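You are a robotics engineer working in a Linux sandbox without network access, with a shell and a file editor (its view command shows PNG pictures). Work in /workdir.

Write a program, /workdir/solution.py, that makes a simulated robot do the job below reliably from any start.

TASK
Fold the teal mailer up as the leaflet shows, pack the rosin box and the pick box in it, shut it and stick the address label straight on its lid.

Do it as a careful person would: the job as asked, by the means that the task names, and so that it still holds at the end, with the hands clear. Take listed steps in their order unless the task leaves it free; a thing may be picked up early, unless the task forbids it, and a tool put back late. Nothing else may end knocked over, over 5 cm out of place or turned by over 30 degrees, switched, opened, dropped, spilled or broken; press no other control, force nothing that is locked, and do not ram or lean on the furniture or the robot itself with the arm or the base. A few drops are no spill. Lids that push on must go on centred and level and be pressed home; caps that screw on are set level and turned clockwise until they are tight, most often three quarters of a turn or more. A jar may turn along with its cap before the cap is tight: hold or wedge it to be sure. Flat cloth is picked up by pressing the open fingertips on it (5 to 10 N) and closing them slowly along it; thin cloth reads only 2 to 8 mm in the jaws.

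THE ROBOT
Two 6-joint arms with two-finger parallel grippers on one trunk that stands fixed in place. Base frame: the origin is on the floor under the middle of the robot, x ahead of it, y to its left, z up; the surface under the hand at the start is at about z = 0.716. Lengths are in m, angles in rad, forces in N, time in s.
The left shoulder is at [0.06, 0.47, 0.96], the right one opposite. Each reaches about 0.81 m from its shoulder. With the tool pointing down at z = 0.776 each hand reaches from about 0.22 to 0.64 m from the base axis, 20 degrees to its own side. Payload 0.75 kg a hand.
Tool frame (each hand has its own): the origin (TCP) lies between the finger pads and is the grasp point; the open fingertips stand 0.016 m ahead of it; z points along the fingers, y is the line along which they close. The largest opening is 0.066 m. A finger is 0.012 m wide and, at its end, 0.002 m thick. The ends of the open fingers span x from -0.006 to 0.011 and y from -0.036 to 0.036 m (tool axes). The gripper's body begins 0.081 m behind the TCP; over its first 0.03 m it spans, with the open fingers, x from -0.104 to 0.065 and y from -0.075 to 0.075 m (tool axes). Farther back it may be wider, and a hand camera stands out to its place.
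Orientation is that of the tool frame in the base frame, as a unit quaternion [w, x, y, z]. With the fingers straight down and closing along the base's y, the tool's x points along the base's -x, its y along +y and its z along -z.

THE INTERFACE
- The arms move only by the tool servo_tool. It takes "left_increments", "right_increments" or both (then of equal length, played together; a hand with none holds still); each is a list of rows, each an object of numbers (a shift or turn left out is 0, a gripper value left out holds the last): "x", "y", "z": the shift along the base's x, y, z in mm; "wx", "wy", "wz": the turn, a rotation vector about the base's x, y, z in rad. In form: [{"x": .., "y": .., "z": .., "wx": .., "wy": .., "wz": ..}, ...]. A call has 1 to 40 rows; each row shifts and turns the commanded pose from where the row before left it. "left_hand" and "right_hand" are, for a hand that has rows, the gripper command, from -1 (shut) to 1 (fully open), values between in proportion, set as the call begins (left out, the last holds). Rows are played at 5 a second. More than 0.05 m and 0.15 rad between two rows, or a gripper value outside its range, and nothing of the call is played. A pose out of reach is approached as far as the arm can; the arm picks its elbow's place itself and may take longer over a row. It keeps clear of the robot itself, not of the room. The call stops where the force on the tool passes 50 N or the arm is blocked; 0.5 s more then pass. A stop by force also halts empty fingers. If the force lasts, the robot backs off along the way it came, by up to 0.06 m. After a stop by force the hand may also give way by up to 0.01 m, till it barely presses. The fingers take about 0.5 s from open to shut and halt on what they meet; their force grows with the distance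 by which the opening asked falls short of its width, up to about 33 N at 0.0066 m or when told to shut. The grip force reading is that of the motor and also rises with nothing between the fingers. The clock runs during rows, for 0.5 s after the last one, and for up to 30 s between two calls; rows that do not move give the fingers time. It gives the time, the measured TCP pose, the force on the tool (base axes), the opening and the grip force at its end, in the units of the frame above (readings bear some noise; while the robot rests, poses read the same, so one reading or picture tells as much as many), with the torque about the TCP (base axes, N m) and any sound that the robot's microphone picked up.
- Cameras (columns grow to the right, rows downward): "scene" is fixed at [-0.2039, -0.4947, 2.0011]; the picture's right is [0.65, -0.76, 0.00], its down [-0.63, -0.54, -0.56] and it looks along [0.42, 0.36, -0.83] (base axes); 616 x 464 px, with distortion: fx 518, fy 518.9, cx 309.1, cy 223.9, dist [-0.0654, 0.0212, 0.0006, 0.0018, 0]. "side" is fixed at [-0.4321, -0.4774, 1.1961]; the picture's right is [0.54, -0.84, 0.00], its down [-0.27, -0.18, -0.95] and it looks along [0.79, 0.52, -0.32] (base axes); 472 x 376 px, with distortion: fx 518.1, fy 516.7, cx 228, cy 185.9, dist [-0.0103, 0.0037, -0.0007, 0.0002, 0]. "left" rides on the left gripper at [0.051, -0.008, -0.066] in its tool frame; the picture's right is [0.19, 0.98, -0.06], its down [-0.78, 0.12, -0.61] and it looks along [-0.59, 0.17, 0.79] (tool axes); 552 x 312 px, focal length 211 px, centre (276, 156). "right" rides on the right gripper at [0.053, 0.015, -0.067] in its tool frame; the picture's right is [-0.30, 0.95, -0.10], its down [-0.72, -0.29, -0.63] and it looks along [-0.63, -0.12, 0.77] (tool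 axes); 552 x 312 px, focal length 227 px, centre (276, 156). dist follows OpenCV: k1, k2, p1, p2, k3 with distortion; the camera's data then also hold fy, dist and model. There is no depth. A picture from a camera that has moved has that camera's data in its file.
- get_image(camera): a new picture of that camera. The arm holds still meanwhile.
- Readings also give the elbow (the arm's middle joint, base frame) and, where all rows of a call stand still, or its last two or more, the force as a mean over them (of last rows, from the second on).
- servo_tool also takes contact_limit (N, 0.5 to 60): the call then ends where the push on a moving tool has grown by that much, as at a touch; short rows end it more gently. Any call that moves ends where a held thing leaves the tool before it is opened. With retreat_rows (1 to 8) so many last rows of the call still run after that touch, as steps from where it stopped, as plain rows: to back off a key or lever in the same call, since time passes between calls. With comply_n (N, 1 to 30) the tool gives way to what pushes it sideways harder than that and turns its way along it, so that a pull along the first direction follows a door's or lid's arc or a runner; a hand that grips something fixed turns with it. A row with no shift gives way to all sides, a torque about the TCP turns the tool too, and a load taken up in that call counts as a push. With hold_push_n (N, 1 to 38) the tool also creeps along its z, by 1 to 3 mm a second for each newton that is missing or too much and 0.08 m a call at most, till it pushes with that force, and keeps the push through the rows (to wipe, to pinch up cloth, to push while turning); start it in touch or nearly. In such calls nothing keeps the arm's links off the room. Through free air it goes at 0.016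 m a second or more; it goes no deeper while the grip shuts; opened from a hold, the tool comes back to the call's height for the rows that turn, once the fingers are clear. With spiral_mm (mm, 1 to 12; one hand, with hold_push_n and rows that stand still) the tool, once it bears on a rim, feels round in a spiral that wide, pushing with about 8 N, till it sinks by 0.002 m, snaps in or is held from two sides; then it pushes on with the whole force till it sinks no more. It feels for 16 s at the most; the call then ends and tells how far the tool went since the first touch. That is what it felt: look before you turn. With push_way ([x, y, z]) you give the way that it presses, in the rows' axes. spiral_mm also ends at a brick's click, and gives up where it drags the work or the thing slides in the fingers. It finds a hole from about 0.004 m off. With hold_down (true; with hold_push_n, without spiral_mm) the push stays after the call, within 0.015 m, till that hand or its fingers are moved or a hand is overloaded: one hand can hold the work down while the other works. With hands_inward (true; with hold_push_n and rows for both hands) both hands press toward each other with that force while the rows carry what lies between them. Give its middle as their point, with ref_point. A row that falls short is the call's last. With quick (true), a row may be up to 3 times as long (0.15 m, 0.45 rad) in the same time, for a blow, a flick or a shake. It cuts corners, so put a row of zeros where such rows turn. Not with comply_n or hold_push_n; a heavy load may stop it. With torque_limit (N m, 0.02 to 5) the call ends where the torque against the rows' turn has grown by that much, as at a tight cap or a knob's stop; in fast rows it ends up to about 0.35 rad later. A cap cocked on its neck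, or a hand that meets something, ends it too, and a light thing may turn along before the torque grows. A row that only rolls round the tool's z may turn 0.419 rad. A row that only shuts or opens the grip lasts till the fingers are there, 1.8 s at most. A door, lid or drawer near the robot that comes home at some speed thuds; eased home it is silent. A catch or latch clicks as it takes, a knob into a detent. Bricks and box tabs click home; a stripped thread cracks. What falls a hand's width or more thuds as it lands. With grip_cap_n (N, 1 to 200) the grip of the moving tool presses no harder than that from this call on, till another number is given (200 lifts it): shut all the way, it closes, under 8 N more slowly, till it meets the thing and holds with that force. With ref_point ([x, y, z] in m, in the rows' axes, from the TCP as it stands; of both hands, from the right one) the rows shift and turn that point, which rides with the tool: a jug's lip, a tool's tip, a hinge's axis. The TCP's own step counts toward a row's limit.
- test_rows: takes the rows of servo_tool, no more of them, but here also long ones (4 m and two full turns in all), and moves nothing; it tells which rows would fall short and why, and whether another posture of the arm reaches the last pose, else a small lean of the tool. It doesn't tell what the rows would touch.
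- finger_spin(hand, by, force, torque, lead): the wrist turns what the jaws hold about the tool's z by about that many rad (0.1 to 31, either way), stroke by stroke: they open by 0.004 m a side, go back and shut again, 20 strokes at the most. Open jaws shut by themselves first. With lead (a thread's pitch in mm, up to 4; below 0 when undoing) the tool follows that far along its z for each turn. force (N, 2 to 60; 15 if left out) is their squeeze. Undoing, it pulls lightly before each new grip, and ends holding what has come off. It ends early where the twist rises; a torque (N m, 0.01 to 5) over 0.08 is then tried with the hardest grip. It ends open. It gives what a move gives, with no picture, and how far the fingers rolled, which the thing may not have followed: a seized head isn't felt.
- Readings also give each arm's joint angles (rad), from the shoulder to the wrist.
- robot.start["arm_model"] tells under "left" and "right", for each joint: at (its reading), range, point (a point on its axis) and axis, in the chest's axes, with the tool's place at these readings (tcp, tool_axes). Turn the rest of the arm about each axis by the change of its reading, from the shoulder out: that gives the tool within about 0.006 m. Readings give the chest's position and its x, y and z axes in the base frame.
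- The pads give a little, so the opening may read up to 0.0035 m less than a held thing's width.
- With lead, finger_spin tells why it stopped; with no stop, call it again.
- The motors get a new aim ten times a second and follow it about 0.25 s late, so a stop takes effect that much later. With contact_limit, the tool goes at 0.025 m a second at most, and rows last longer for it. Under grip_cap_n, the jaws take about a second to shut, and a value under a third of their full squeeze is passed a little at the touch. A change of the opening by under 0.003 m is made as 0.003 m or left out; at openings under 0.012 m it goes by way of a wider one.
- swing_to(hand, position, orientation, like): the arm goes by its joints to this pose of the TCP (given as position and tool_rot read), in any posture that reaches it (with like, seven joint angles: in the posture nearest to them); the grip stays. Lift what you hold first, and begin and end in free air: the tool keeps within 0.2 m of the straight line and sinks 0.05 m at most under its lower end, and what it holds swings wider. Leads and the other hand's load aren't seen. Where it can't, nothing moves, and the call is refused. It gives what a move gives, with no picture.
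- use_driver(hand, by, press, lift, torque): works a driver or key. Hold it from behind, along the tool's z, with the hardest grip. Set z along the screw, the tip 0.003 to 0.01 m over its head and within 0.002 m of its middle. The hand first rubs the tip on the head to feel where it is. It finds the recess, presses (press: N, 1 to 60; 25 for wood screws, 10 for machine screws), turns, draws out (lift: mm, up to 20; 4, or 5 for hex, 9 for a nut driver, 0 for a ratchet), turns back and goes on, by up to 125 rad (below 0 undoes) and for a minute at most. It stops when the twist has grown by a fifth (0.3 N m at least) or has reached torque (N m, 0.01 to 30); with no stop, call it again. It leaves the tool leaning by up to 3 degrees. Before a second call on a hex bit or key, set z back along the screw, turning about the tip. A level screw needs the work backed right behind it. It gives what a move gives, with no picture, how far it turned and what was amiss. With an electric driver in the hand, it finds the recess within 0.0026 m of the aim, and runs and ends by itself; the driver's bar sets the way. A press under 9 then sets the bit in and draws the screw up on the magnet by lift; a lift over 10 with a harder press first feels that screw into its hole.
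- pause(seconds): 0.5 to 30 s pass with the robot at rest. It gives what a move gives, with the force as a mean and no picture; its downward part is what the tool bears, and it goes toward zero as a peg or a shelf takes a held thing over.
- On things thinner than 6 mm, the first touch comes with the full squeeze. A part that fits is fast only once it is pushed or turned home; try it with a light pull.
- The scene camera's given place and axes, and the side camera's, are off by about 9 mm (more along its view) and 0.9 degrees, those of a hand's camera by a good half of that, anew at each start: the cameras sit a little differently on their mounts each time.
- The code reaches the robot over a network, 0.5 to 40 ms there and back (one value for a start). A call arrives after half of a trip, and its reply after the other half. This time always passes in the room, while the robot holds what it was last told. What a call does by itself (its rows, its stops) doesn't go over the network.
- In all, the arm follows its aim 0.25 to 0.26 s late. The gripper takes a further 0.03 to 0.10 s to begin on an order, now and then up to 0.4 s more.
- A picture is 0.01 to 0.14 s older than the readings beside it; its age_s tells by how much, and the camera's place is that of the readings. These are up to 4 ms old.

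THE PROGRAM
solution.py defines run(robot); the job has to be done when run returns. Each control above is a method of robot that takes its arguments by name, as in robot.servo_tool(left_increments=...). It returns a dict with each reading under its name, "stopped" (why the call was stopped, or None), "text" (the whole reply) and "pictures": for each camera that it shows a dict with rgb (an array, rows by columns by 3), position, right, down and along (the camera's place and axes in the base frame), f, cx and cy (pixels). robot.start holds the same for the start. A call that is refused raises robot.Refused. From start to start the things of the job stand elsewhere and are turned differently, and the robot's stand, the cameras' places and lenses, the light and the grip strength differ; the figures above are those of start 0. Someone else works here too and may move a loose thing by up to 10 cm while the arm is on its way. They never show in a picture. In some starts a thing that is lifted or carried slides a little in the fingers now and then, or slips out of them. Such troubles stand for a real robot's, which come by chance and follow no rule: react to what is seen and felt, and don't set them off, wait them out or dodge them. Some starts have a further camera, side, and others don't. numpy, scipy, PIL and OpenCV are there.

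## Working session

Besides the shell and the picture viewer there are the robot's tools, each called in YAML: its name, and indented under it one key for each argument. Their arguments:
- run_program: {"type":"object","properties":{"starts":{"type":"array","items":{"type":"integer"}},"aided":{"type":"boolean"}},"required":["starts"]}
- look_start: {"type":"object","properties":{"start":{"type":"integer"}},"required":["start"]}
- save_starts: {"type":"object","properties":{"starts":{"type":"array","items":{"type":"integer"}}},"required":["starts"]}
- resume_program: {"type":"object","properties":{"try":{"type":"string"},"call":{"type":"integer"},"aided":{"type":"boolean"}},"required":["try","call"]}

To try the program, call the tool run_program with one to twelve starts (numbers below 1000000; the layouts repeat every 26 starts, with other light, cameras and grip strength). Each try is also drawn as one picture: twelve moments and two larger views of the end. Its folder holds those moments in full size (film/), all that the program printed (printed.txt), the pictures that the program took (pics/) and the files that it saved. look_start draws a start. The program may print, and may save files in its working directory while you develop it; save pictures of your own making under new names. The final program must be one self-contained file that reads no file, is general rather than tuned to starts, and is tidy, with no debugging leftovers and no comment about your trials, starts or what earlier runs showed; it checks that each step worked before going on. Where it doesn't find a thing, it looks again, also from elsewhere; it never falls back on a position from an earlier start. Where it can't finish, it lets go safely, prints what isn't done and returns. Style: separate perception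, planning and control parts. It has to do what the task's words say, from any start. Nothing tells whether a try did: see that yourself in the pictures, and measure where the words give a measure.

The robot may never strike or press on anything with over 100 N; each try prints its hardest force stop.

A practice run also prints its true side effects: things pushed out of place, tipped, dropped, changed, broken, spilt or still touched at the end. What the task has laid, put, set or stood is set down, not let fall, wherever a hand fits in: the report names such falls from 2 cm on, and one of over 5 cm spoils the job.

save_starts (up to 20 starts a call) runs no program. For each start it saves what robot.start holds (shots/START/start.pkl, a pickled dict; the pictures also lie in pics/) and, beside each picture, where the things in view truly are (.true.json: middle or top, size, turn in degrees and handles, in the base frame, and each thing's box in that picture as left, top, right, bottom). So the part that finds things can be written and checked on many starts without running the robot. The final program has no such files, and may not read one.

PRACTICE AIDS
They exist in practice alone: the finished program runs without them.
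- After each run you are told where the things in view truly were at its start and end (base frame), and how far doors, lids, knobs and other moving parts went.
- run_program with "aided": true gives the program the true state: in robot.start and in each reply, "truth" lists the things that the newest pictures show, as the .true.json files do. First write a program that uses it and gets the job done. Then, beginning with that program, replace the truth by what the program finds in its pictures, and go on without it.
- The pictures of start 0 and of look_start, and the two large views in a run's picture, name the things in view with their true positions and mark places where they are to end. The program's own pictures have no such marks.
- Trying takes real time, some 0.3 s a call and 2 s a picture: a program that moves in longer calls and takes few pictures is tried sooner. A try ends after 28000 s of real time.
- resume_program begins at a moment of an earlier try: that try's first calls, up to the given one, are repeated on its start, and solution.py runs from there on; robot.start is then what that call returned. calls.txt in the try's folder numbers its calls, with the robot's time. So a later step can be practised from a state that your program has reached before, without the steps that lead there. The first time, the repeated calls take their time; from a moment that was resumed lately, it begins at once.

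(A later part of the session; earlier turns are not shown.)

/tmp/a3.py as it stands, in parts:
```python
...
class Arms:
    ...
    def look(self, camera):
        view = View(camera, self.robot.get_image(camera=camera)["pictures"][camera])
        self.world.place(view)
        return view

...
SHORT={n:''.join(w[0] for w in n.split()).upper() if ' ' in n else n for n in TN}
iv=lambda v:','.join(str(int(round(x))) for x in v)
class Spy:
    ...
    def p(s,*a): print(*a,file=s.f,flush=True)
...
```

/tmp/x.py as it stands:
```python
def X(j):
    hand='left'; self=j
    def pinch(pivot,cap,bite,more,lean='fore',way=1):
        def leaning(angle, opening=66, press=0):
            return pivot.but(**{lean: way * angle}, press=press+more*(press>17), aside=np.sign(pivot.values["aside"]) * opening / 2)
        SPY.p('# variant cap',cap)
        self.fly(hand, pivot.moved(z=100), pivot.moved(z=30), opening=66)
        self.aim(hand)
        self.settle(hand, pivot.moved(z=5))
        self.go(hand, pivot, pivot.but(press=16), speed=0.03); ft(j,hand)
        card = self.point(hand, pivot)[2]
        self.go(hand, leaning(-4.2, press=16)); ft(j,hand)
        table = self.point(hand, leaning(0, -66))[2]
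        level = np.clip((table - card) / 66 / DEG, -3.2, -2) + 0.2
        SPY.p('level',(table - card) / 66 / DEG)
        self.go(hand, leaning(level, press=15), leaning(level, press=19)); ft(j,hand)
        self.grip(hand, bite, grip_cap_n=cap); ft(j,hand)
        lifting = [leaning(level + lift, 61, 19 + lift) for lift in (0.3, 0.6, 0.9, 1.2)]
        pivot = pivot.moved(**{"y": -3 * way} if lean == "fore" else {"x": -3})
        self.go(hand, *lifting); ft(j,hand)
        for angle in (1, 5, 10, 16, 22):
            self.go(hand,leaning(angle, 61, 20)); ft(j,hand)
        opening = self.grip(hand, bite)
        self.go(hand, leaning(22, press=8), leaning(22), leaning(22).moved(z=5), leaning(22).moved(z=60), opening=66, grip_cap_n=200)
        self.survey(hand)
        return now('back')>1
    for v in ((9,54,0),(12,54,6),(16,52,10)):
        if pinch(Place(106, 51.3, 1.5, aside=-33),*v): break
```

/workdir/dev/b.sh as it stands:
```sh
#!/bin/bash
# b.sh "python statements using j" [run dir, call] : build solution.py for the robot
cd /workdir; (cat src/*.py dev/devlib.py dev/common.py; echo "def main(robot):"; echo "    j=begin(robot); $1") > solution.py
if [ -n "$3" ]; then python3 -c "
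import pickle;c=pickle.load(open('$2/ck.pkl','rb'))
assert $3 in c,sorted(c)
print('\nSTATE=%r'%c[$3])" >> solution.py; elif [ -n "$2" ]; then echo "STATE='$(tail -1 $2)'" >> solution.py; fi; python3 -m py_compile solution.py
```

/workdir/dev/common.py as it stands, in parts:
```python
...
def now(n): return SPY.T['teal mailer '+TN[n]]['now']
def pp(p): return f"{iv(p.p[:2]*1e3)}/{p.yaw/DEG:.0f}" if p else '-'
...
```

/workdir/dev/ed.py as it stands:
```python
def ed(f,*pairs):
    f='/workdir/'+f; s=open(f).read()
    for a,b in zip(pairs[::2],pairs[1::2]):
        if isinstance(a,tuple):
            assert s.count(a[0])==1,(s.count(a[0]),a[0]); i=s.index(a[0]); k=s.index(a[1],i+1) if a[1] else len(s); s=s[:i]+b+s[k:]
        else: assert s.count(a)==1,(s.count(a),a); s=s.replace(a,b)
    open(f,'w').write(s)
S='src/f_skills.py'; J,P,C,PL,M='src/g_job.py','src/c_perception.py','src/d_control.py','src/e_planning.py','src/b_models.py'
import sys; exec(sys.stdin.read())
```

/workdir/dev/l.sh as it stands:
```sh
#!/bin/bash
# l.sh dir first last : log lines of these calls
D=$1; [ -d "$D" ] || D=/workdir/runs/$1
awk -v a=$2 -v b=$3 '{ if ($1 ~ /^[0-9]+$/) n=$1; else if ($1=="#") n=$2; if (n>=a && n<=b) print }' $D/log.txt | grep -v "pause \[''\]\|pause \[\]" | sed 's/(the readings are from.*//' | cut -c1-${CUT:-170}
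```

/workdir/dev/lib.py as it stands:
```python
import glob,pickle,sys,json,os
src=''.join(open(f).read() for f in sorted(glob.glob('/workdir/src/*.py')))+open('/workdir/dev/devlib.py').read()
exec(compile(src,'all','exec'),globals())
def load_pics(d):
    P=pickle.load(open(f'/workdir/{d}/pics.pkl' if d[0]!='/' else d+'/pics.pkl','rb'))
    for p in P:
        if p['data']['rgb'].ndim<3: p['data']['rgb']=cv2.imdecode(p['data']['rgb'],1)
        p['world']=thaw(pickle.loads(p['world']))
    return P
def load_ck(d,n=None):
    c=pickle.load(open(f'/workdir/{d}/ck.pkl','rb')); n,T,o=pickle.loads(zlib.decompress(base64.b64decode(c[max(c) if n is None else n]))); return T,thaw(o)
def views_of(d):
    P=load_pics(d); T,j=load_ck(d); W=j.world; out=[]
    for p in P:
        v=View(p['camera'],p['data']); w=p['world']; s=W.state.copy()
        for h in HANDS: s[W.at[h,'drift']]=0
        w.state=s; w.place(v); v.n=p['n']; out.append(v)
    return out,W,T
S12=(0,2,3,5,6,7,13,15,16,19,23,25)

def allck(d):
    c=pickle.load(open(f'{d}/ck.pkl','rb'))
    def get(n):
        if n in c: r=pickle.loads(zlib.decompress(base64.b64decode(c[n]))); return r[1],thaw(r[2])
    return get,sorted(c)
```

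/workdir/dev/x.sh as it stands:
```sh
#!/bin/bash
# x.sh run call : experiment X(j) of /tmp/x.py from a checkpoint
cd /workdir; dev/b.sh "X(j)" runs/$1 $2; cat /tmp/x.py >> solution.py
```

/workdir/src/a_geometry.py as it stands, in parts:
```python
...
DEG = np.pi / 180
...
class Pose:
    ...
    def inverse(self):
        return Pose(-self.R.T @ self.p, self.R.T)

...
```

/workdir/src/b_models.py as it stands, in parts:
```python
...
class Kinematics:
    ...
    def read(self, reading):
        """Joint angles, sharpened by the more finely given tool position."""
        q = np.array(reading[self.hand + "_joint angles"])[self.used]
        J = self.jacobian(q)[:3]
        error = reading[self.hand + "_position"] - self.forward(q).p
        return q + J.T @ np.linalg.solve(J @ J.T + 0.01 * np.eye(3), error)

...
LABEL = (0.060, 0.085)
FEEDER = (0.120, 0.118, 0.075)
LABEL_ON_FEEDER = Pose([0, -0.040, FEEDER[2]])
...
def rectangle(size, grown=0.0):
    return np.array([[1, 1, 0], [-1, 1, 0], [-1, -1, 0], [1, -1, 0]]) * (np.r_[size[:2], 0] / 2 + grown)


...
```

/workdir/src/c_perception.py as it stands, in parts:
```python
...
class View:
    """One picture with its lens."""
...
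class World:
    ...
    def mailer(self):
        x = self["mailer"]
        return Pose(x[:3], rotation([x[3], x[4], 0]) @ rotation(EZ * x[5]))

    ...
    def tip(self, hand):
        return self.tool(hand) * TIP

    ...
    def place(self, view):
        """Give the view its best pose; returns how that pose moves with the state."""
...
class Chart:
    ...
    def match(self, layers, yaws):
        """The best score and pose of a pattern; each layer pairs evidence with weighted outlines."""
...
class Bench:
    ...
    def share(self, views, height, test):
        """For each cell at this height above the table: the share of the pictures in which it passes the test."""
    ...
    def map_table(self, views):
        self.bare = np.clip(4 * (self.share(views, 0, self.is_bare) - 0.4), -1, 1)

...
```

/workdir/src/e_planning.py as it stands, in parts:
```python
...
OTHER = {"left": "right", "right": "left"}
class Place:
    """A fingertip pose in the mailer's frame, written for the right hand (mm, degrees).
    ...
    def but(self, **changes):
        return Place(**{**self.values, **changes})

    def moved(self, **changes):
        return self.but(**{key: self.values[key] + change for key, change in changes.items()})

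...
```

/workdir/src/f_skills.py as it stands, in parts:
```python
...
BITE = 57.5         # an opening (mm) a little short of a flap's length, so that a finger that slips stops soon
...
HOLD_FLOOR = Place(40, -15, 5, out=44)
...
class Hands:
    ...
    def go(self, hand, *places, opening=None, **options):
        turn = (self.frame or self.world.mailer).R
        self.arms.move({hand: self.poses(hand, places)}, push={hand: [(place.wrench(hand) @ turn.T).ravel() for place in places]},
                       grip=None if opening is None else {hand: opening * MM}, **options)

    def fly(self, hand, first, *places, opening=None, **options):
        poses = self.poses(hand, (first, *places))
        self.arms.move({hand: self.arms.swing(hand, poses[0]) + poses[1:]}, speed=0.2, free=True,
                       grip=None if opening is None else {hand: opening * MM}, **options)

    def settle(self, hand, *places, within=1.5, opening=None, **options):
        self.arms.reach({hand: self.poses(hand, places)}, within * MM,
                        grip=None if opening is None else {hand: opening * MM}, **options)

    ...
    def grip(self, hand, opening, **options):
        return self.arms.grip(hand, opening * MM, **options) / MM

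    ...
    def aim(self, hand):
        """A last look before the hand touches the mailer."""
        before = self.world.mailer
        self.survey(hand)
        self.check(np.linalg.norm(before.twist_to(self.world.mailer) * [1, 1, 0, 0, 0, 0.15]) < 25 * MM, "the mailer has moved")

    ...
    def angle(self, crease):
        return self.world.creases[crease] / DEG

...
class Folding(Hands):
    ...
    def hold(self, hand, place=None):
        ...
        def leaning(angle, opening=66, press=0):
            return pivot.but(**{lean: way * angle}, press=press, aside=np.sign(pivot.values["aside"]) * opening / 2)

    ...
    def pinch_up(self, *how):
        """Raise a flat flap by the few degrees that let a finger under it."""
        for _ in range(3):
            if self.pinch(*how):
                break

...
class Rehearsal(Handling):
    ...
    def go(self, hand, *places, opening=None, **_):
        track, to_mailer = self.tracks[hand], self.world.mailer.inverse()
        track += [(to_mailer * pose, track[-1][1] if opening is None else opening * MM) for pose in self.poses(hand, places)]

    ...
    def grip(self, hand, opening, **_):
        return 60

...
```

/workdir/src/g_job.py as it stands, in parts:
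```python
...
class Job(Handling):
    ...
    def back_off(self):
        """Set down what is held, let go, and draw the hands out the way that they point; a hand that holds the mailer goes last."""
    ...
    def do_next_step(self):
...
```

resume_program:
  try: "075_start31"
  call: 107
  aided: true

```text
start 31: the program ran to its end; ended at 244 s after 41 calls; force stops 0; side effects: kit mailer left back ear is still touched; kit mailer left dust is still touched; kit mailer left side is still touched; picture: runs/079_start31/film.png
truly, at the start (base frame, m): teal mailer middle [0.323, -0.123, 0.714], turned -99.0 degrees; rosin box middle [0.356, 0.168, 0.724], turned -96.0 degrees; teal mailer inside top [0.327, -0.124, 0.716], turned -99.0 degrees; pick box middle [0.46, 0.108, 0.723], turned -180.0 degrees; address label middle [0.248, -0.436, 0.788], turned -95.0 degrees; teal mailer right back ear middle [0.389, -0.249, 0.714], turned to 0.0 degrees (shut 90.0, open 0.0); teal mailer right lid wing middle [0.474, -0.254, 0.714], turned to 0.0 degrees (shut 90.0, open 0.0); teal mailer left inner wall middle [0.354, 0.069, 0.714], turned to 0.0 degrees (shut 90.0, open 0.0); teal mailer left wall top middle [0.349, 0.035, 0.714], turned to 0.0 degrees (shut 90.0, open 0.0); teal mailer left outer wall middle [0.343, 0.0, 0.714], turned to -0.0 degrees (shut 90.0, open 0.0); teal mailer right outer wall middle [0.304, -0.247, 0.714], turned to -0.0 degrees (shut 90.0, open 0.0); teal mailer right wall top middle [0.298, -0.281, 0.714], turned to 0.0 degrees (shut 90.0, open 0.0); teal mailer left front ear middle [0.258, 0.002, 0.714], turned to -0.0 degrees (shut 90.0, open 0.0); teal mailer left back ear middle [0.424, -0.024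, 0.714], turned to 0.0 degrees (shut 90.0, open 0.0); teal mailer right inner wall middle [0.293, -0.315, 0.714], turned to 0.0 degrees (shut 90.0, open 0.0); teal mailer back wall middle [0.408, -0.137, 0.714], turned to -0.0 degrees (shut 90.0, open 0.0)
truly, at the end (base frame, m): teal mailer middle [0.34, -0.065, 0.754], turned -88.0 degrees; rosin box middle [0.348, 0.343, 0.724], turned -96.0 degrees; teal mailer inside top [0.343, -0.065, 0.757], turned -88.0 degrees; pick box middle [0.447, 0.329, 0.723], turned -179.0 degrees; address label middle [0.248, -0.436, 0.788], turned -95.0 degrees; teal mailer left back ear middle [0.417, 0.05, 0.787], turned to -4.1 degrees (shut 90.0, open 0.0); teal mailer left lid wing middle [0.495, 0.041, 0.821], turned to -0.0 degrees (shut 90.0, open 0.0); teal mailer left outer wall middle [0.337, 0.06, 0.76], turned to -5.3 degrees (shut 90.0, open 0.0); teal mailer left wall top middle [0.337, 0.095, 0.759], turned to 0.6 degrees (shut 90.0, open 0.0); teal mailer back wall middle [0.421, -0.064, 0.782], turned to 6.2 degrees (shut 90.0, open 0.0); teal mailer left inner wall middle [0.336, 0.129, 0.759], turned to 0.3 degrees (shut 90.0, open 0.0); teal mailer lid middle [0.498, -0.064, 0.814], turned to -0.3 degrees (shut 90.0, open 0.0); teal mailer right inner wall middle [0.345, -0.258, 0.742], turned to 0.8 degrees (shut 90.0, open 0.0); teal mailer right wall top middle [0.345, -0.224, 0.743], turned to 0.9 degrees (shut 90.0, open 0.0); teal mailer left front ear middle [0.256, 0.048, 0.738], turned to 0.0 degrees (shut 90.0, open 0.0); teal mailer right outer wall middle [0.344, -0.189, 0.745], turned to 0.6 degrees (shut 90.0, open 0.0)
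truly, parts that move: teal mailer right back ear turns from 90 (shut) to 0 (open) degrees: 0 at the start, 0 to 0 on the way, 0 at the end; teal mailer right lid wing turns from 90 (shut) to 0 (open) degrees: 0 at the start, 0 to 0 on the way, 0 at the end; teal mailer left inner wall turns from 90 (shut) to 0 (open) degrees: 0 at the start, 0 to 0.3 on the way, 0.3 at the end; teal mailer left wall top turns from 90 (shut) to 0 (open) degrees: 0 at the start, 0 to 0.6 on the way, 0.6 at the end; teal mailer left outer wall turns from 90 (shut) to 0 (open) degrees: -0 at the start, -5.3 to 1.6 on the way, -5.3 at the end; teal mailer right outer wall turns from 90 (shut) to 0 (open) degrees: -0 at the start, -0 to 0.6 on the way, 0.6 at the end; teal mailer right wall top turns from 90 (shut) to 0 (open) degrees: 0 at the start, 0 to 1 on the way, 0.9 at the end; teal mailer left front ear turns from 90 (shut) to 0 (open) degrees: -0 at the start, -0 to -0 on the way, 0 at the end
```

```bash
cd /workdir && CUT=130 dev/l.sh $(ls runs | tail -1) 0 999 | sed ':a;N;$!ba;s/\n   tips/ tips/g' | grep "tips\|stop" | head -70
```

```text
113 L -107,85,2 F5,5,23 | tips [[-107.0, 51.8, 1.9], [-106.9, 117.8, 2.3]] ff 0.0
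114 L -107,85,1 e-1,1,2 F-9,-9,14 w65.5 | tips [[-106.7, 52.5, 3.0], [-106.7, 117.9, -1.2]] ff 0.0
115 L -107,85,0 F2,2,27 w66.0 | tips [[-106.8, 51.9, 1.1], [-106.9, 117.9, -1.4]] ff 0.1
116 L -106,83,0 F-1,-1,28 w61.6 | tips [[-106.3, 52.0, 1.2], [-106.3, 113.5, -1.3]] ff 8.1
117 L -109,82,0 e-3,0,-1 w56.0 | M349,-59,714/-90 tips [[-108.8, 54.1, 0.1], [-108.8, 110.1, -0.9]] ff 9.2
118 L -110,81,0 e-4,2,-2 | back=2 M347,-58,714/-90 tips [[-109.8, 52.7, -0.6], [-109.9, 108.5, 0.6]] ff 9.2
119 L -110,80,2 e-4,2,-2 | back=5 M347,-57,714/-90 tips [[-110.1, 52.5, -0.5], [-110.3, 108.0, 4.4]] ff 8.8
120 L -111,79,5 e-5,0,-2 | back=10 LBE=-1 M346,-57,714/-90 tips [[-111.0, 51.1, -0.1], [-111.3, 105.9, 9.6]] ff 8.3
121 L -113,75,7 e-7,-2,-3 w53.0 | LBE=2 M345,-55,714/-90 stopped in row 3 (left hand): the held thing left the tool; the commanded
122 R 226,-66,151 w65.9 | tips [[-112.5, 49.7, 0.0], [-112.6, 100.7, 14.4]] ff 0.1
123 L -112,74,10 e-6,-3,-3 w52.3 | tips [[-112.2, 49.7, 0.1], [-112.4, 98.4, 19.1]] ff 0.1
134 L -107,85,0 e-1,1,-2 F4,5,22 | M342,-65,714/-88 tips [[-107.3, 52.0, -0.2], [-107.5, 117.9, 0.0]] ff 0.1
135 L -107,85,1 e-1,1,2 F-10,-8,15 w65.3 | back=-1 lid=2 LW=-2 M342,-65,718/-89/tilt1 tips [[-107.2, 52.6, 2.7], [-107.4, 117.8, -1.3]] ff 0.0
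136 L -107,85,-1 e-1,1,-2 F0,-2,27 | M343,-65,714/-88 tips [[-107.0, 52.6, -0.8], [-107.5, 117.6, -1.7]] ff 0.0
137 L -108,88,-1 e-2,4,-2 F1,4,28 w56.2 | M349,-64,714/-89 tips [[-107.7, 59.7, -1.2], [-107.5, 115.9, -1.6]] ff 9.7
138 L -110,85,-1 e-4,3,-2 | M347,-63,714/-88 tips [[-109.8, 56.8, -0.8], [-110.3, 112.6, -0.8]] ff 9.8
139 L -111,83,0 e-5,4,-2 | back=2 M346,-62,714/-88 tips [[-110.8, 54.8, -0.9], [-111.3, 110.5, 0.2]] ff 10.2
140 L -112,81,2 e-6,3,-3 F9,10,11 | back=6 M345,-61,714/-88 tips [[-111.5, 53.8, -0.9], [-112.4, 109.2, 4.2]] ff 9.8
141 L -113,80,4 e-7,2,-3 F5,7,13 | back=10 LBE=-1 M344,-61,714/-87 tips [[-112.3, 52.7, -0.5], [-113.5, 107.5, 9.0]] ff 9.3
142 L -114,78,7 e-8,1,-3 F8,8,13 | back=16 M343,-60,714/-87 tips [[-113.2, 51.7, -0.1], [-114.6, 105.1, 14.7]] ff 9.2
143 L -115,76,10 e-9,0,-3 F5,7,13 | back=21 M342,-59,714/-87 tips [[-114.0, 50.7, 0.0], [-115.4, 102.2, 20.2]] ff 9.1
```

```bash
cd /workdir && python3 - <<'EOF'
s=open('/tmp/x.py').read()
s=s.replace("press=press+more*(press>17), aside","press=press, forward=more*(opening<66), aside")
s=s[:s.index("    for v in")]+"""    j.hold('right',HOLD_FLOOR)
    for v in ((13,57.5,7),(15,57,11)):
        if pinch(Place(106, 51.3, 1.5, aside=-33),*v): break
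    SPY.p('tips est',j.angle('back'),now('back'))
"""
open('/tmp/x.py','w').write(s)
EOF
dev/x.sh 075_start31 107
```

```text
(no output)
```

resume_program:
  try: "075_start31"
  call: 107
  aided: true

```text
start 31: the program ran to its end; ended at 248 s after 44 calls; force stops 0; side effects: kit mailer is still touched; picture: runs/080_start31/film.png
truly, at the start (base frame, m): teal mailer middle [0.323, -0.123, 0.714], turned -99.0 degrees; rosin box middle [0.356, 0.168, 0.724], turned -96.0 degrees; teal mailer inside top [0.327, -0.124, 0.716], turned -99.0 degrees; pick box middle [0.46, 0.108, 0.723], turned -180.0 degrees; address label middle [0.248, -0.436, 0.788], turned -95.0 degrees; teal mailer right back ear middle [0.389, -0.249, 0.714], turned to 0.0 degrees (shut 90.0, open 0.0); teal mailer right lid wing middle [0.474, -0.254, 0.714], turned to 0.0 degrees (shut 90.0, open 0.0); teal mailer left inner wall middle [0.354, 0.069, 0.714], turned to 0.0 degrees (shut 90.0, open 0.0); teal mailer left wall top middle [0.349, 0.035, 0.714], turned to 0.0 degrees (shut 90.0, open 0.0); teal mailer left outer wall middle [0.343, 0.0, 0.714], turned to -0.0 degrees (shut 90.0, open 0.0); teal mailer right outer wall middle [0.304, -0.247, 0.714], turned to -0.0 degrees (shut 90.0, open 0.0); teal mailer right wall top middle [0.298, -0.281, 0.714], turned to 0.0 degrees (shut 90.0, open 0.0); teal mailer left front ear middle [0.258, 0.002, 0.714], turned to -0.0 degrees (shut 90.0, open 0.0); teal mailer left back ear middle [0.424, -0.024, 0.714], turned to 0.0 degrees (shut 90.0, open 0.0); teal mailer right inner wall middle [0.293, -0.315, 0.714], turned to 0.0 degrees (shut 90.0, open 0.0); teal mailer back wall middle [0.408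, -0.137, 0.714], turned to -0.0 degrees (shut 90.0, open 0.0)
truly, at the end (base frame, m): teal mailer middle [0.343, -0.055, 0.714], turned -84.0 degrees; rosin box middle [0.348, 0.343, 0.724], turned -96.0 degrees; teal mailer inside top [0.347, -0.055, 0.716], turned -84.0 degrees; pick box middle [0.447, 0.329, 0.723], turned -179.0 degrees; address label middle [0.248, -0.436, 0.788], turned -95.0 degrees; teal mailer right outer wall middle [0.357, -0.179, 0.714], turned to 0.0 degrees (shut 90.0, open 0.0); teal mailer front wall middle [0.258, -0.064, 0.714], turned to 0.0 degrees (shut 90.0, open 0.0); teal mailer left back ear middle [0.414, 0.067, 0.716], turned to -0.1 degrees (shut 90.0, open 0.0); teal mailer right front ear middle [0.272, -0.177, 0.714], turned to 0.0 degrees (shut 90.0, open 0.0); teal mailer right wall top middle [0.36, -0.214, 0.714], turned to 0.1 degrees (shut 90.0, open 0.0); teal mailer back wall middle [0.428, -0.046, 0.716], turned to 3.4 degrees (shut 90.0, open 0.0); teal mailer right back ear middle [0.439, -0.159, 0.716], turned to 0.0 degrees (shut 90.0, open 0.0); teal mailer left lid wing middle [0.5, 0.068, 0.72], turned to 0.0 degrees (shut 90.0, open 0.0); teal mailer left outer wall middle [0.329, 0.069, 0.714], turned to -0.0 degrees (shut 90.0, open 0.0); teal mailer left wall top middle [0.325, 0.104, 0.714], turned to 0.2 degrees (shut 90.0, open 0.0); teal mailer right inner wall middle [0.364, -0.248, 0.714], turned to -0.0 degrees (shut 90.0, open 0.0)
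truly, parts that move: teal mailer right back ear turns from 90 (shut) to 0 (open) degrees: 0 at the start, 0 to 0 on the way, 0 at the end; teal mailer right lid wing turns from 90 (shut) to 0 (open) degrees: 0 at the start, 0 to 0 on the way, 0 at the end; teal mailer left inner wall turns from 90 (shut) to 0 (open) degrees: 0 at the start, 0 to 0 on the way, 0 at the end; teal mailer left wall top turns from 90 (shut) to 0 (open) degrees: 0 at the start, 0 to 0.2 on the way, 0.2 at the end; teal mailer left outer wall turns from 90 (shut) to 0 (open) degrees: -0 at the start, -0 to -0 on the way, -0 at the end; teal mailer right outer wall turns from 90 (shut) to 0 (open) degrees: -0 at the start, -0 to -0 on the way, 0 at the end; teal mailer right wall top turns from 90 (shut) to 0 (open) degrees: 0 at the start, 0 to 0.1 on the way, 0.1 at the end; teal mailer left front ear turns from 90 (shut) to 0 (open) degrees: -0 at the start, -0 to -0 on the way, 0 at the end
```

```bash
cd /workdir && CUT=130 dev/l.sh $(ls runs | tail -1) 0 999 | sed ':a;N;$!ba;s/\n   tips/ tips/g' | grep "tips\|stop" | head -70
```

```text
117 L -106,86,2 F6,6,23 | tips [[-105.9, 52.8, 1.7], [-105.9, 118.8, 2.3]] ff 0.0
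118 L -106,86,1 e0,1,2 F-8,-8,13 | tips [[-106.4, 52.9, 2.8], [-106.2, 118.4, -1.6]] ff 0.0
119 L -106,86,0 F5,5,26 | tips [[-106.5, 53.0, 1.1], [-106.4, 119.0, -1.4]] ff 0.1
120 L -106,84,0 F0,-1,23 w60.8 | tips [[-106.2, 53.3, 1.1], [-106.2, 114.1, -1.6]] ff 8.7
121 L -108,81,1 e-2,-1,0 F10,14,2 w59.5 | back=1 LBE=1 M351,-59,714/-90 tips [[-108.4, 51.2, 1.3], [-108.5, 110.7, -0.3]] ff 5.1
122 L -110,79,2 e-4,1,0 F9,16,2 | back=3 LBE=2 M350,-59,714/-89 tips [[-109.5, 49.7, 1.3], [-109.9, 109.0, 2.1]] ff 4.3
123 L -110,79,4 e-4,0,0 F7,14,3 | back=6 LBE=5 tips [[-109.8, 49.1, 1.5], [-110.4, 108.1, 6.3]] ff 4.3
124 L -112,76,6 e-6,-2,0 F8,16,6 | back=10 LBE=8 M349,-58,714/-89 tips [[-111.2, 47.3, 1.6], [-112.0, 105.5, 11.1]] ff 3.3
125 L -112,73,10 e-6,-4,0 F6,15,9 | back=15 LBE=13 M348,-58,714/-88 tips [[-111.9, 45.1, 1.8], [-112.8, 101.8, 17.4]] ff 2.4
126 L -112,69,12 e-6,-8,-1 F3,10,13 w56.6 | back=1 tips [[-112.2, 42.2, 1.7], [-111.7, 95.0, 22.0]] ff 0.1
137 L -105,85,1 F6,4,22 | tips [[-105.2, 51.9, 0.9], [-105.3, 117.4, 1.2]] ff 0.0
138 L -105,85,0 | tips [[-105.6, 52.4, 2.1], [-105.2, 117.5, -2.1]] ff 0.1
139 L -106,85,0 F6,5,25 | tips [[-105.9, 52.0, 0.9], [-105.6, 117.6, -1.5]] ff 0.2
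140 L -105,83,0 F-1,0,26 w61.4 | tips [[-105.6, 52.2, 0.8], [-105.3, 113.6, -1.6]] ff 13.5
141 L -109,79,0 e-3,-3,0 F7,15,3 w59.5 | LBE=2 M346,-57,714/-86 tips [[-108.9, 49.5, 1.2], [-109.2, 109.0, -0.3]] ff 7.0
142 L -111,77,2 e-5,-2,0 F8,17,2 | back=4 M346,-56,714/-86 tips [[-110.2, 47.7, 1.4], [-110.9, 106.9, 2.3]] ff 5.6
143 L -111,77,4 e-5,-2,0 F7,15,3 | back=7 LBE=3 M345,-56,714/-86 tips [[-110.5, 47.2, 1.2], [-111.3, 106.0, 6.1]] ff 4.8
144 L -112,74,6 e-6,-5,-1 F4,18,8 | back=11 LBE=8 M344,-56,714/-85 tips [[-112.0, 44.7, 1.3], [-113.0, 102.6, 10.9]] ff 3.8
145 L -114,70,9 e-8,-7,-1 F3,16,12 | back=15 LBE=12 M343,-55,714/-84 tips [[-113.3, 42.2, 1.5], [-114.4, 98.8, 16.7]] ff 3.7
146 L -114,69,12 e-8,-8,-1 F-1,12,15 | back=21 LBE=15 tips [[-113.6, 41.6, 1.7], [-114.4, 96.1, 22.7]] ff 3.4
tips est -0.0016752126684549161 3.4
```

```bash
cd /workdir && python3 dev/ed.py <<'EOF'
ed(S,'''    def pinch(self, hand, pivot, lean, way):
        """One finger presses at the pivot, the other bites a flat flap's edge and lifts it. Returns whether it held."""
''','''    def pinch(self, hand, pivot, lean, way, shove=0):
        """One finger presses at the pivot, the other bites a flat flap's edge and lifts it. Returns whether it held.

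        For a heavy flap the arm shoves toward the front, so that the bite can be harder without the pivot sliding.
        """
''','''        self.grip(hand, BITE, grip_cap_n=9)
''','''        bite, pivot = BITE - shove / 4, pivot.but(forward=shove)
        self.grip(hand, bite, grip_cap_n=9)
''','''        opening = self.grip(hand, BITE)
        self.go(hand, leaning(22, press=8)''','''        opening, pivot = self.grip(hand, bite), pivot.but(forward=0)
        self.go(hand, leaning(22, press=8)''','''return BITE + 0.7 < opening < 64.5''','''return bite + 0.7 + shove / 10 < opening < 64.5''',
'''        if self.angle("back") < 10:
            self.pinch_up(hand, Place(106, 51.3, 1.5, aside=-33), "fore", 1)
''','''        self.hold(OTHER[hand], HOLD_FLOOR)
        if self.angle("back") < 10:
            self.pinch_up(hand, Place(105, 51, 1.5, aside=-33), "fore", 1, 7)
''','''        self.fly(hand, hook.moved(z=60), hook.moved(z=40), opening=54)
        self.hold(OTHER[hand], HOLD_FLOOR)
''','''        self.fly(hand, hook.moved(z=60), hook.moved(z=40), opening=54)
''')
EOF
cat > /tmp/x.py <<'EOF'

def X(j):
    j.do_next_step()
EOF
dev/x.sh 075_start31 107; grep -h "note feeder" runs/075_start26/log.txt | head -20 | tr '\n' ';'
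```

```text
  note feeder 0.76 352,-613/140 err 64,-195,4/-28;  note feeder 0.81 291,-421/-100 err 3,-3,4/2;  note feeder 0.82 291,-421/-100 err 3,-3,4/2;  note feeder 0.81 291,-421/-100 err 3,-3,4/2;  note feeder 0.81 291,-421/-100 err 3,-3,4/2;  note feeder 0.92 293,-419/-103 err 5,-1,4/-1;  note feeder 0.92 292,-420/-102 err 4,-2,3/0;  note feeder 0.95 293,-386/-91 err 3,-1,3/-2;  note feeder 0.93 293,-386/-89 err 3,-1,3/-0;  note feeder 0.92 291,-372/-78 err 4,0,3/2;  note feeder 0.95 291,-372/-79 err 4,0,3/1;  note feeder 0.74 355,-594/-104 err 68,-229,4/-31;  note feeder 0.00 195,-754/-149 err -92,-389,4/14;  note feeder 0.02 356,-592/-107 err 69,-227,8/-34;  note feeder 0.00 195,-754/-149 err -92,-389,4/14;  note feeder 0.03 355,-592/-108 err 68,-227,13/-35;  note feeder 0.75 355,-594/-104 err 68,-229,4/-31;  note feeder 0.00 195,-754/-149 err -92,-389,4/14;  note feeder 0.02 355,-594/-107 err 68,-229,11/-34;  note feeder 0.00 195,-754/-149 err -92,-389,4/14;
```

resume_program:
  try: "075_start31"
  call: 107
  aided: true

```text
start 31: the program ran to its end; ended at 294 s after 57 calls; force stops 0; side effects: none; picture: runs/081_start31/film.png
truly, at the start (base frame, m): teal mailer middle [0.323, -0.123, 0.714], turned -99.0 degrees; rosin box middle [0.356, 0.168, 0.724], turned -96.0 degrees; teal mailer inside top [0.327, -0.124, 0.716], turned -99.0 degrees; pick box middle [0.46, 0.108, 0.723], turned -180.0 degrees; address label middle [0.248, -0.436, 0.788], turned -95.0 degrees; teal mailer right back ear middle [0.389, -0.249, 0.714], turned to 0.0 degrees (shut 90.0, open 0.0); teal mailer right lid wing middle [0.474, -0.254, 0.714], turned to 0.0 degrees (shut 90.0, open 0.0); teal mailer left inner wall middle [0.354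, 0.069, 0.714], turned to 0.0 degrees (shut 90.0, open 0.0); teal mailer left wall top middle [0.349, 0.035, 0.714], turned to 0.0 degrees (shut 90.0, open 0.0); teal mailer left outer wall middle [0.343, 0.0, 0.714], turned to -0.0 degrees (shut 90.0, open 0.0); teal mailer right outer wall middle [0.304, -0.247, 0.714], turned to -0.0 degrees (shut 90.0, open 0.0); teal mailer right wall top middle [0.298, -0.281, 0.714], turned to 0.0 degrees (shut 90.0, open 0.0); teal mailer left front ear middle [0.258, 0.002, 0.714], turned to -0.0 degrees (shut 90.0, open 0.0); teal mailer left back ear middle [0.424, -0.024, 0.714], turned to 0.0 degrees (shut 90.0, open 0.0); teal mailer right inner wall middle [0.293, -0.315, 0.714], turned to 0.0 degrees (shut 90.0, open 0.0); teal mailer back wall middle [0.408, -0.137, 0.714], turned to -0.0 degrees (shut 90.0, open 0.0)
truly, at the end (base frame, m): teal mailer middle [0.343, -0.056, 0.714], turned -84.0 degrees; rosin box middle [0.348, 0.343, 0.724], turned -96.0 degrees; teal mailer inside top [0.347, -0.056, 0.716], turned -84.0 degrees; pick box middle [0.447, 0.329, 0.723], turned -179.0 degrees; address label middle [0.248, -0.436, 0.788], turned -95.0 degrees; teal mailer left inner wall middle [0.322, 0.137, 0.714], turned to 0.0 degrees (shut 90.0, open 0.0); teal mailer right inner wall middle [0.365, -0.249, 0.714], turned to -0.0 degrees (shut 90.0, open 0.0); teal mailer left wall top middle [0.326, 0.103, 0.714], turned to 0.2 degrees (shut 90.0, open 0.0); teal mailer right wall top middle [0.361, -0.215, 0.714], turned to 0.1 degrees (shut 90.0, open 0.0); label feeder middle [0.288, -0.44, 0.75], turned -95.0 degrees; teal mailer right front ear middle [0.272, -0.178, 0.714], turned to 0.0 degrees (shut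 90.0, open 0.0); teal mailer left front ear middle [0.247, 0.048, 0.714], turned to 0.0 degrees (shut 90.0, open 0.0); teal mailer right outer wall middle [0.357, -0.18, 0.714], turned to 0.0 degrees (shut 90.0, open 0.0); teal mailer left outer wall middle [0.33, 0.068, 0.714], turned to 0.0 degrees (shut 90.0, open 0.0); teal mailer left back ear middle [0.405, 0.065, 0.737], turned to 7.1 degrees (shut 90.0, open 0.0); teal mailer right back ear middle [0.432, -0.161, 0.735], turned to 0.0 degrees (shut 90.0, open 0.0)
truly, parts that move: teal mailer right back ear turns from 90 (shut) to 0 (open) degrees: 0 at the start, 0 to 0 on the way, 0 at the end; teal mailer right lid wing turns from 90 (shut) to 0 (open) degrees: 0 at the start, 0 to 0 on the way, -0 at the end; teal mailer left inner wall turns from 90 (shut) to 0 (open) degrees: 0 at the start, 0 to 0 on the way, 0 at the end; teal mailer left wall top turns from 90 (shut) to 0 (open) degrees: 0 at the start, 0 to 0.2 on the way, 0.2 at the end; teal mailer left outer wall turns from 90 (shut) to 0 (open) degrees: -0 at the start, -0 to -0 on the way, 0 at the end; teal mailer right outer wall turns from 90 (shut) to 0 (open) degrees: -0 at the start, -0 to -0 on the way, 0 at the end; teal mailer right wall top turns from 90 (shut) to 0 (open) degrees: 0 at the start, 0 to 0.1 on the way, 0.1 at the end; teal mailer left front ear turns from 90 (shut) to 0 (open) degrees: -0 at the start, -0 to -0 on the way, 0 at the end
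```

```bash
cd /workdir && CUT=130 dev/l.sh $(ls runs | tail -1) 0 999 | head -50; cat > /tmp/t.py <<'EOF'
exec(open('/workdir/dev/lib.py').read())
def V(p):
    v=View(p['camera'],p['data']); p['world'].place(v); return v
out=[]
for d in sorted(glob.glob('runs/075*')+glob.glob('runs/063*')):
    P=load_pics(d); T,j=load_ck(d); B=j.bench; L=open(d+'/log.txt').read()
    ms=list(re.finditer(r'# (\d+) look_around',L))
    for m in ms[:1]+(ms[-2:] if 'start26' in d else []):
        ps=[p for p in P if int(m[1])<p['n']<=int(m[1])+14+len(j.world.fixed)]; T=ps[-1]['truth']; vs=[V(p) for p in ps]
        B.map_table(vs); white=B.share(vs,FEEDER[2],B.is_white); c=T['address label']['centre']; near=np.linalg.norm((B.chart.points-c)[...,:2],axis=2)<.1; r=[]
        for w in (white*near,white*~near):
            s,p=B.chart.match([(-B.bare, [(rectangle(FEEDER, 0.025), -1), (rectangle(FEEDER), 1)]),(w, [(rectangle(FEEDER, 0.04), -0.15), (LABEL_ON_FEEDER(rectangle(LABEL)), 1)])],np.arange(-180,180,8)*DEG); r.append(f'{s:.2f} {iv(p.p[:2]*1e3)}')
        print(d[5:],m[1],*r,sep='  ')
        if 'start26' in d: out.append(np.dstack([(B.bare+1)*100,(B.bare+1)*100,np.maximum((B.bare+1)*60,white*255)]).transpose(1,0,2)[::-1,::-1])
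cv2.imwrite('v/a.png',np.hstack(out))
EOF
python3 /tmp/t.py
```

```text
# 107 raise_back_wall left
108 R 41,-17,15 w59.9 | M352,-60,714/-91 R348,343,724/-96 P447,329,723/-179 A248,-436,788/-95
109 R 42,-16,5 F-2,0,21 |
110 R 42,-15,5 F2,-3,32 |
111 R 42,-15,5 F5,-7,35 |
# 111 pinch left fore
112 L -105,83,32 w66.0 |
  see 575/734 err 1,2/0.4
116 L -105,85,8 |
117 L -106,84,2 F1,2,23 |
118 L -106,85,1 e-1,1,2 F-11,-9,16 w65.3 |
119 L -106,85,0 F4,7,27 |
120 L -106,83,0 F2,2,28 w61.8 |
121 L -110,69,12 e-5,-7,-1 F5,11,10 w54.7 | M349,-59,714/-89
122 L -109,69,12 e-4,-7,-1 F5,12,10 |
123 L -105,80,76 e0,1,2 w65.8 |
# 123 pinch left fore
124 L -106,83,30 |
  see 576/734 err 2,3/0.5
128 L -105,85,7 |
129 L -105,83,1 F-1,0,22 |
130 L -105,84,0 F-10,-9,14 w65.0 |
131 L -105,84,0 F5,4,26 w66.0 |
132 L -105,83,-1 F0,0,29 w63.1 | M350,-59,714/-89
133 L -109,69,12 e-4,-7,-1 F3,10,11 w55.1 | M346,-57,714/-86
134 L -109,69,12 e-4,-7,-1 F4,11,10 |
135 L -105,78,75 w66.0 |
# 135 pinch left fore
136 L -106,82,30 e-1,-2,-1 |
  see 568/731 err 2,2/-0.2
140 L -106,82,3 e-1,-2,-3 | M347,-57,714/-86
141 L -105,84,7 |
142 L -105,84,2 F5,4,24 |
143 L -105,84,1 F-10,-8,14 w65.5 |
144 L -105,84,0 F-2,0,27 |
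145 L -105,84,0 F3,2,28 |
146 L -110,73,13 e-5,-3,0 F6,14,9 w58.6 | back=22 LBE=10 M343,-56,714/-84
147 L -110,73,13 e-5,-3,0 F6,13,9 |
148 L -105,78,75 w66.0 | back=4
149 L -108,90,41 e-1,-2,-1 w54.0 | lid=-2
  see 563/785 err 2,3/0.3
153 L -105,94,7 e2,2,2 |
154 L -107,91,4 |
   tight left j5 0.23 slack 0.23
   tight left j5 0.23 slack 0.23
155 L -106,31,47 e-1,1,2 w54.5 | back=85 LBE=19 LW=-1 M343,-55,714/-84
   tight left j5 0.24 slack 0.49
   tight left j5 0.24 slack 0.49
157 L -173,33,123 e2,1,1 w54.0 | back=42 LBE=7
158 L -225,-72,150 w66.0 | lid=-1
063_start0  39  0.88 334,-424  0.55 314,708
063_start13  43  1.03 506,-260  0.52 918,-128
063_start19  39  0.89 306,-256  0.51 246,568
063_start2  39  0.78 274,-384  0.56 770,-708
063_start23  41  1.07 270,-280  0.61 734,520
063_start3  39  0.95 302,-484  0.66 686,168
063_start6  39  0.96 306,-452  0.62 902,-696
063_start7  43  1.04 414,-356  0.54 510,296
075_start26  39  0.83 330,-428  0.74 394,-608
075_start26  742  0.72 326,-356  0.74 394,-608
075_start26  780  0.73 326,-356  0.74 390,-608
075_start28  39  0.95 278,-380  0.57 190,556
075_start29  39  0.98 310,-480  0.59 258,-704
075_start31  39  1.02 290,-432  0.51 626,220
075_start40  39  0.97 322,-364  0.54 674,240
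075_start45  39  0.76 306,-252  0.59 750,348
075_start46  43  0.95 290,-332  0.46 530,272
075_start49  41  1.08 270,-280  0.55 282,708[ WARN:0@37.836] global loadsave.cpp:1063 imwrite_ Unsupported depth image for selected encoder is fallbacked to CV_8U.
```

```bash
cd /workdir && cat > /tmp/x.py <<'EOF'

def X(j):
    hand='left'; self=j
    def pinch(press,shove,cap,early,late,x=105,back=3,top=10):
        pivot=Place(x, 51, 1.5, aside=-33); out=[]
        def rec():
            r=j.arms.reading; out.append(f"w{j.world.opening[hand]*1e3:.1f} ff{r[hand+'_finger_force']:.0f} Fz{r[hand+'_contact_force'][2]:.0f} b{now('back'):.0f}")
        def leaning(angle, opening=66, press=0):
            return pivot.but(fore=angle, press=press, aside=-opening / 2)
        self.fly(hand, pivot.moved(z=30), opening=66)
        self.aim(hand); y0=j.world.mailer
        self.settle(hand, pivot.moved(z=5))
        self.go(hand, pivot, pivot.but(press=16), speed=0.03)
        level=-2.5
        self.go(hand, leaning(-4.2, press=16), leaning(level, press=15), leaning(level, press=press))
        self.grip(hand, early, grip_cap_n=cap); rec()
        pivot=pivot.but(forward=shove)
        self.go(hand, *[leaning(level + lift, 61, press + lift) for lift in (0.3, 0.6, 0.9, 1.2)]); rec()
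        pivot = pivot.moved(y=-back)
        self.go(hand, leaning(1,61,press+1), leaning(4,61,press+1)); rec()
        if late: self.grip(hand, late); rec()
        self.go(hand, *[leaning(a,61,press+1) for a in (10,16,22) if a<=top]); rec()
        pivot=pivot.but(forward=0)
        self.go(hand, leaning(top, press=8), leaning(top), leaning(top).moved(z=5), leaning(top).moved(z=30), opening=66, grip_cap_n=200)
        SPY.p('tips',press,shove,cap,early,late,x,back,pp(y0),'|',' | '.join(out))
    j.hold('right',HOLD_FLOOR)
    for v in ((19,0,9,57.5,0),(30,0,9,57.5,0),(30,0,14,56,0),(30,0,14,56,0,99),(36,0,14,56,0,99),(30,4,14,56,0,99),(30,0,13,58,55,99),(30,0,14,56,0,99,0),(32,0,14,56,0,99,3,22)):
        try: pinch(*v)
        except Trouble as t: SPY.p('tips',v,t); j.back_off(); j.hold('right',HOLD_FLOOR)
EOF
dev/x.sh 075_start31 107
```

```text
(no output)
```

resume_program:
  try: "075_start31"
  call: 107
  aided: true

```text
start 31: the program ran to its end; ended at 386 s after 119 calls; force stops 0; side effects: kit mailer is still touched; picture: runs/082_start31/film.png
truly, at the start (base frame, m): teal mailer middle [0.323, -0.123, 0.714], turned -99.0 degrees; rosin box middle [0.356, 0.168, 0.724], turned -96.0 degrees; teal mailer inside top [0.327, -0.124, 0.716], turned -99.0 degrees; pick box middle [0.46, 0.108, 0.723], turned -180.0 degrees; address label middle [0.248, -0.436, 0.788], turned -95.0 degrees; teal mailer right back ear middle [0.389, -0.249, 0.714], turned to 0.0 degrees (shut 90.0, open 0.0); teal mailer right lid wing middle [0.474, -0.254, 0.714], turned to 0.0 degrees (shut 90.0, open 0.0); teal mailer left inner wall middle [0.354, 0.069, 0.714], turned to 0.0 degrees (shut 90.0, open 0.0); teal mailer left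 wall top middle [0.349, 0.035, 0.714], turned to 0.0 degrees (shut 90.0, open 0.0); teal mailer left outer wall middle [0.343, 0.0, 0.714], turned to -0.0 degrees (shut 90.0, open 0.0); teal mailer right outer wall middle [0.304, -0.247, 0.714], turned to -0.0 degrees (shut 90.0, open 0.0); teal mailer right wall top middle [0.298, -0.281, 0.714], turned to 0.0 degrees (shut 90.0, open 0.0); teal mailer left front ear middle [0.258, 0.002, 0.714], turned to -0.0 degrees (shut 90.0, open 0.0); teal mailer left back ear middle [0.424, -0.024, 0.714], turned to 0.0 degrees (shut 90.0, open 0.0); teal mailer right inner wall middle [0.293, -0.315, 0.714], turned to 0.0 degrees (shut 90.0, open 0.0); teal mailer back wall middle [0.408, -0.137, 0.714], turned to -0.0 degrees (shut 90.0, open 0.0)
truly, at the end (base frame, m): teal mailer middle [0.348, -0.056, 0.714], turned -85.0 degrees; rosin box middle [0.348, 0.343, 0.724], turned -96.0 degrees; teal mailer inside top [0.352, -0.055, 0.716], turned -85.0 degrees; pick box middle [0.447, 0.329, 0.723], turned -179.0 degrees; address label middle [0.248, -0.436, 0.788], turned -95.0 degrees; teal mailer left back ear middle [0.422, 0.064, 0.715], turned to 0.5 degrees (shut 90.0, open 0.0); teal mailer right outer wall middle [0.358, -0.18, 0.714], turned to 0.1 degrees (shut 90.0, open 0.0); teal mailer front wall middle [0.263, -0.062, 0.714], turned to 0.0 degrees (shut 90.0, open 0.0); teal mailer right front ear middle [0.273, -0.176, 0.714], turned to 0.0 degrees (shut 90.0, open 0.0); teal mailer left outer wall middle [0.338, 0.069, 0.714], turned to -0.0 degrees (shut 90.0, open 0.0); teal mailer left lid wing middle [0.508, 0.063, 0.715], turned to 0.4 degrees (shut 90.0, open 0.0); teal mailer left wall top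 middle [0.335, 0.104, 0.714], turned to 0.2 degrees (shut 90.0, open 0.0); teal mailer back wall middle [0.433, -0.049, 0.715], turned to 0.7 degrees (shut 90.0, open 0.0); teal mailer right back ear middle [0.441, -0.162, 0.715], turned to 1.2 degrees (shut 90.0, open 0.0); teal mailer left inner wall middle [0.332, 0.138, 0.714], turned to 0.0 degrees (shut 90.0, open 0.0); teal mailer right inner wall middle [0.363, -0.249, 0.714], turned to -0.0 degrees (shut 90.0, open 0.0)
truly, parts that move: teal mailer right back ear turns from 90 (shut) to 0 (open) degrees: 0 at the start, 0 to 1.3 on the way, 1.2 at the end; teal mailer right lid wing turns from 90 (shut) to 0 (open) degrees: 0 at the start, 0 to 0 on the way, 0 at the end; teal mailer left inner wall turns from 90 (shut) to 0 (open) degrees: 0 at the start, 0 to 0 on the way, 0 at the end; teal mailer left wall top turns from 90 (shut) to 0 (open) degrees: 0 at the start, 0 to 0.2 on the way, 0.2 at the end; teal mailer left outer wall turns from 90 (shut) to 0 (open) degrees: -0 at the start, -0 to -0 on the way, -0 at the end; teal mailer right outer wall turns from 90 (shut) to 0 (open) degrees: -0 at the start, -0 to 0.1 on the way, 0.1 at the end; teal mailer right wall top turns from 90 (shut) to 0 (open) degrees: 0 at the start, 0 to 0.1 on the way, 0.1 at the end; teal mailer left front ear turns from 90 (shut) to 0 (open) degrees: -0 at the start, -0 to -0 on the way, 0 at the end
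```

```bash
cd /workdir && grep "^tips\|stopped" runs/$(ls runs | tail -1)/log.txt | cut -c1-200
```

```text
tips 19 0 9 57.5 0 105 3 354,-58/-91 | w62.6 ff6 Fz29 b0 | w59.8 ff6 Fz3 b2 | w59.6 ff5 Fz0 b6 | w59.4 ff4 Fz5 b11
tips 30 0 9 57.5 0 105 3 354,-57/-90 | w62.0 ff8 Fz38 b0 | w61.9 ff8 Fz10 b2 | w61.6 ff7 Fz4 b7 | w61.3 ff6 Fz12 b12
tips 30 0 14 56 0 105 3 354,-57/-90 | w61.3 ff12 Fz32 b0 | w58.1 ff8 Fz8 b2 | w57.8 ff7 Fz5 b7 | w57.5 ff6 Fz12 b11
tips 30 0 14 56 0 99 3 353,-56/-89 | w63.1 ff11 Fz37 b0 | w58.1 ff8 Fz8 b3 | w57.8 ff8 Fz6 b8 | w57.7 ff7 Fz13 b13
tips 36 0 14 56 0 99 3 352,-56/-88 | w62.6 ff12 Fz36 b1 | w62.5 ff12 Fz11 b2 | w61.0 ff13 Fz9 b8 | w60.7 ff13 Fz13 b13
tips 30 4 14 56 0 99 3 352,-56/-88 | w62.9 ff13 Fz37 b1 | w59.8 ff9 Fz8 b2 | w59.2 ff6 Fz6 b8 | w58.6 ff5 Fz9 b12
tips 30 0 13 58 55 99 3 350,-55/-86 | w62.6 ff12 Fz39 b1 | w62.6 ff11 Fz8 b2 | w62.3 ff12 Fz10 b8 | w62.2 ff12 Fz11 b8 | w61.9 ff11 Fz13 b14
tips 30 0 14 56 0 99 0 350,-54/-86 | w61.6 ff12 Fz36 b1 | w58.0 ff8 Fz8 b2 | w57.8 ff8 Fz9 b8 | w57.6 ff7 Fz12 b12
tips 32 0 14 56 0 99 3 350,-54/-86 | w63.0 ff12 Fz41 b0 | w62.9 ff11 Fz11 b2 | w62.5 ff12 Fz12 b8 | w53.5 ff0 Fz16 b1
```

View /workdir/v/a.png

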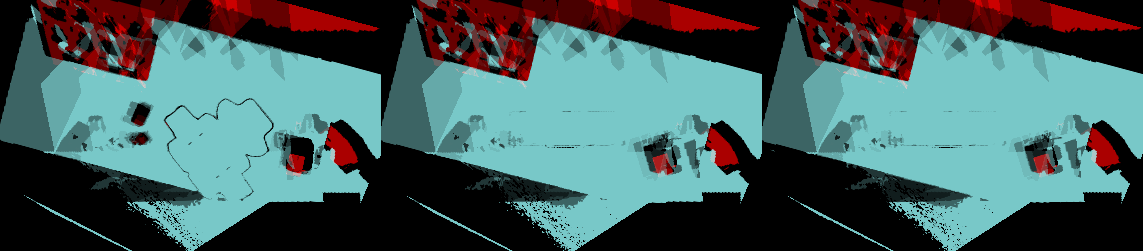

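```bash
cd /workdir && python3 - <<'EOF'
s=open('/tmp/x.py').read()
s=s.replace("""        self.go(hand, *[leaning(a,61,press+1) for a in (10,16,22) if a<=top]); rec()
""","""        for a in range(6,23,2):
            self.go(hand,leaning(a,61,press+1)); j.arms.look('left'); j.arms.look('right'); w=j.world; t=w.mailer.inverse()*w.tip(hand); o=w.opening[hand]/2
            SPY.p('tips',SPY.n,a,(t([[0,-o,0],[0,o,0]])*1e3).round(1).tolist(),f"roll {t.R[2,0]/DEG:.1f} w{o*2e3:.1f}",'ff',j.arms.reading[hand+'_finger_force'],*[f'{SHORT[n]}={now(n)}' for n in ('back','left back ear','left outer','lid','left wing')],SPY.T['teal mailer']['centre'][:2])
            if now('back')<3: break
""")
s=s[:s.index("    for v in")]+"""    for v in ((32,0,14,56,0,99,3,22),):
        pinch(*v)
"""
open('/tmp/x.py','w').write(s)
EOF
dev/x.sh 075_start31 107
```

```text
(no output)
```

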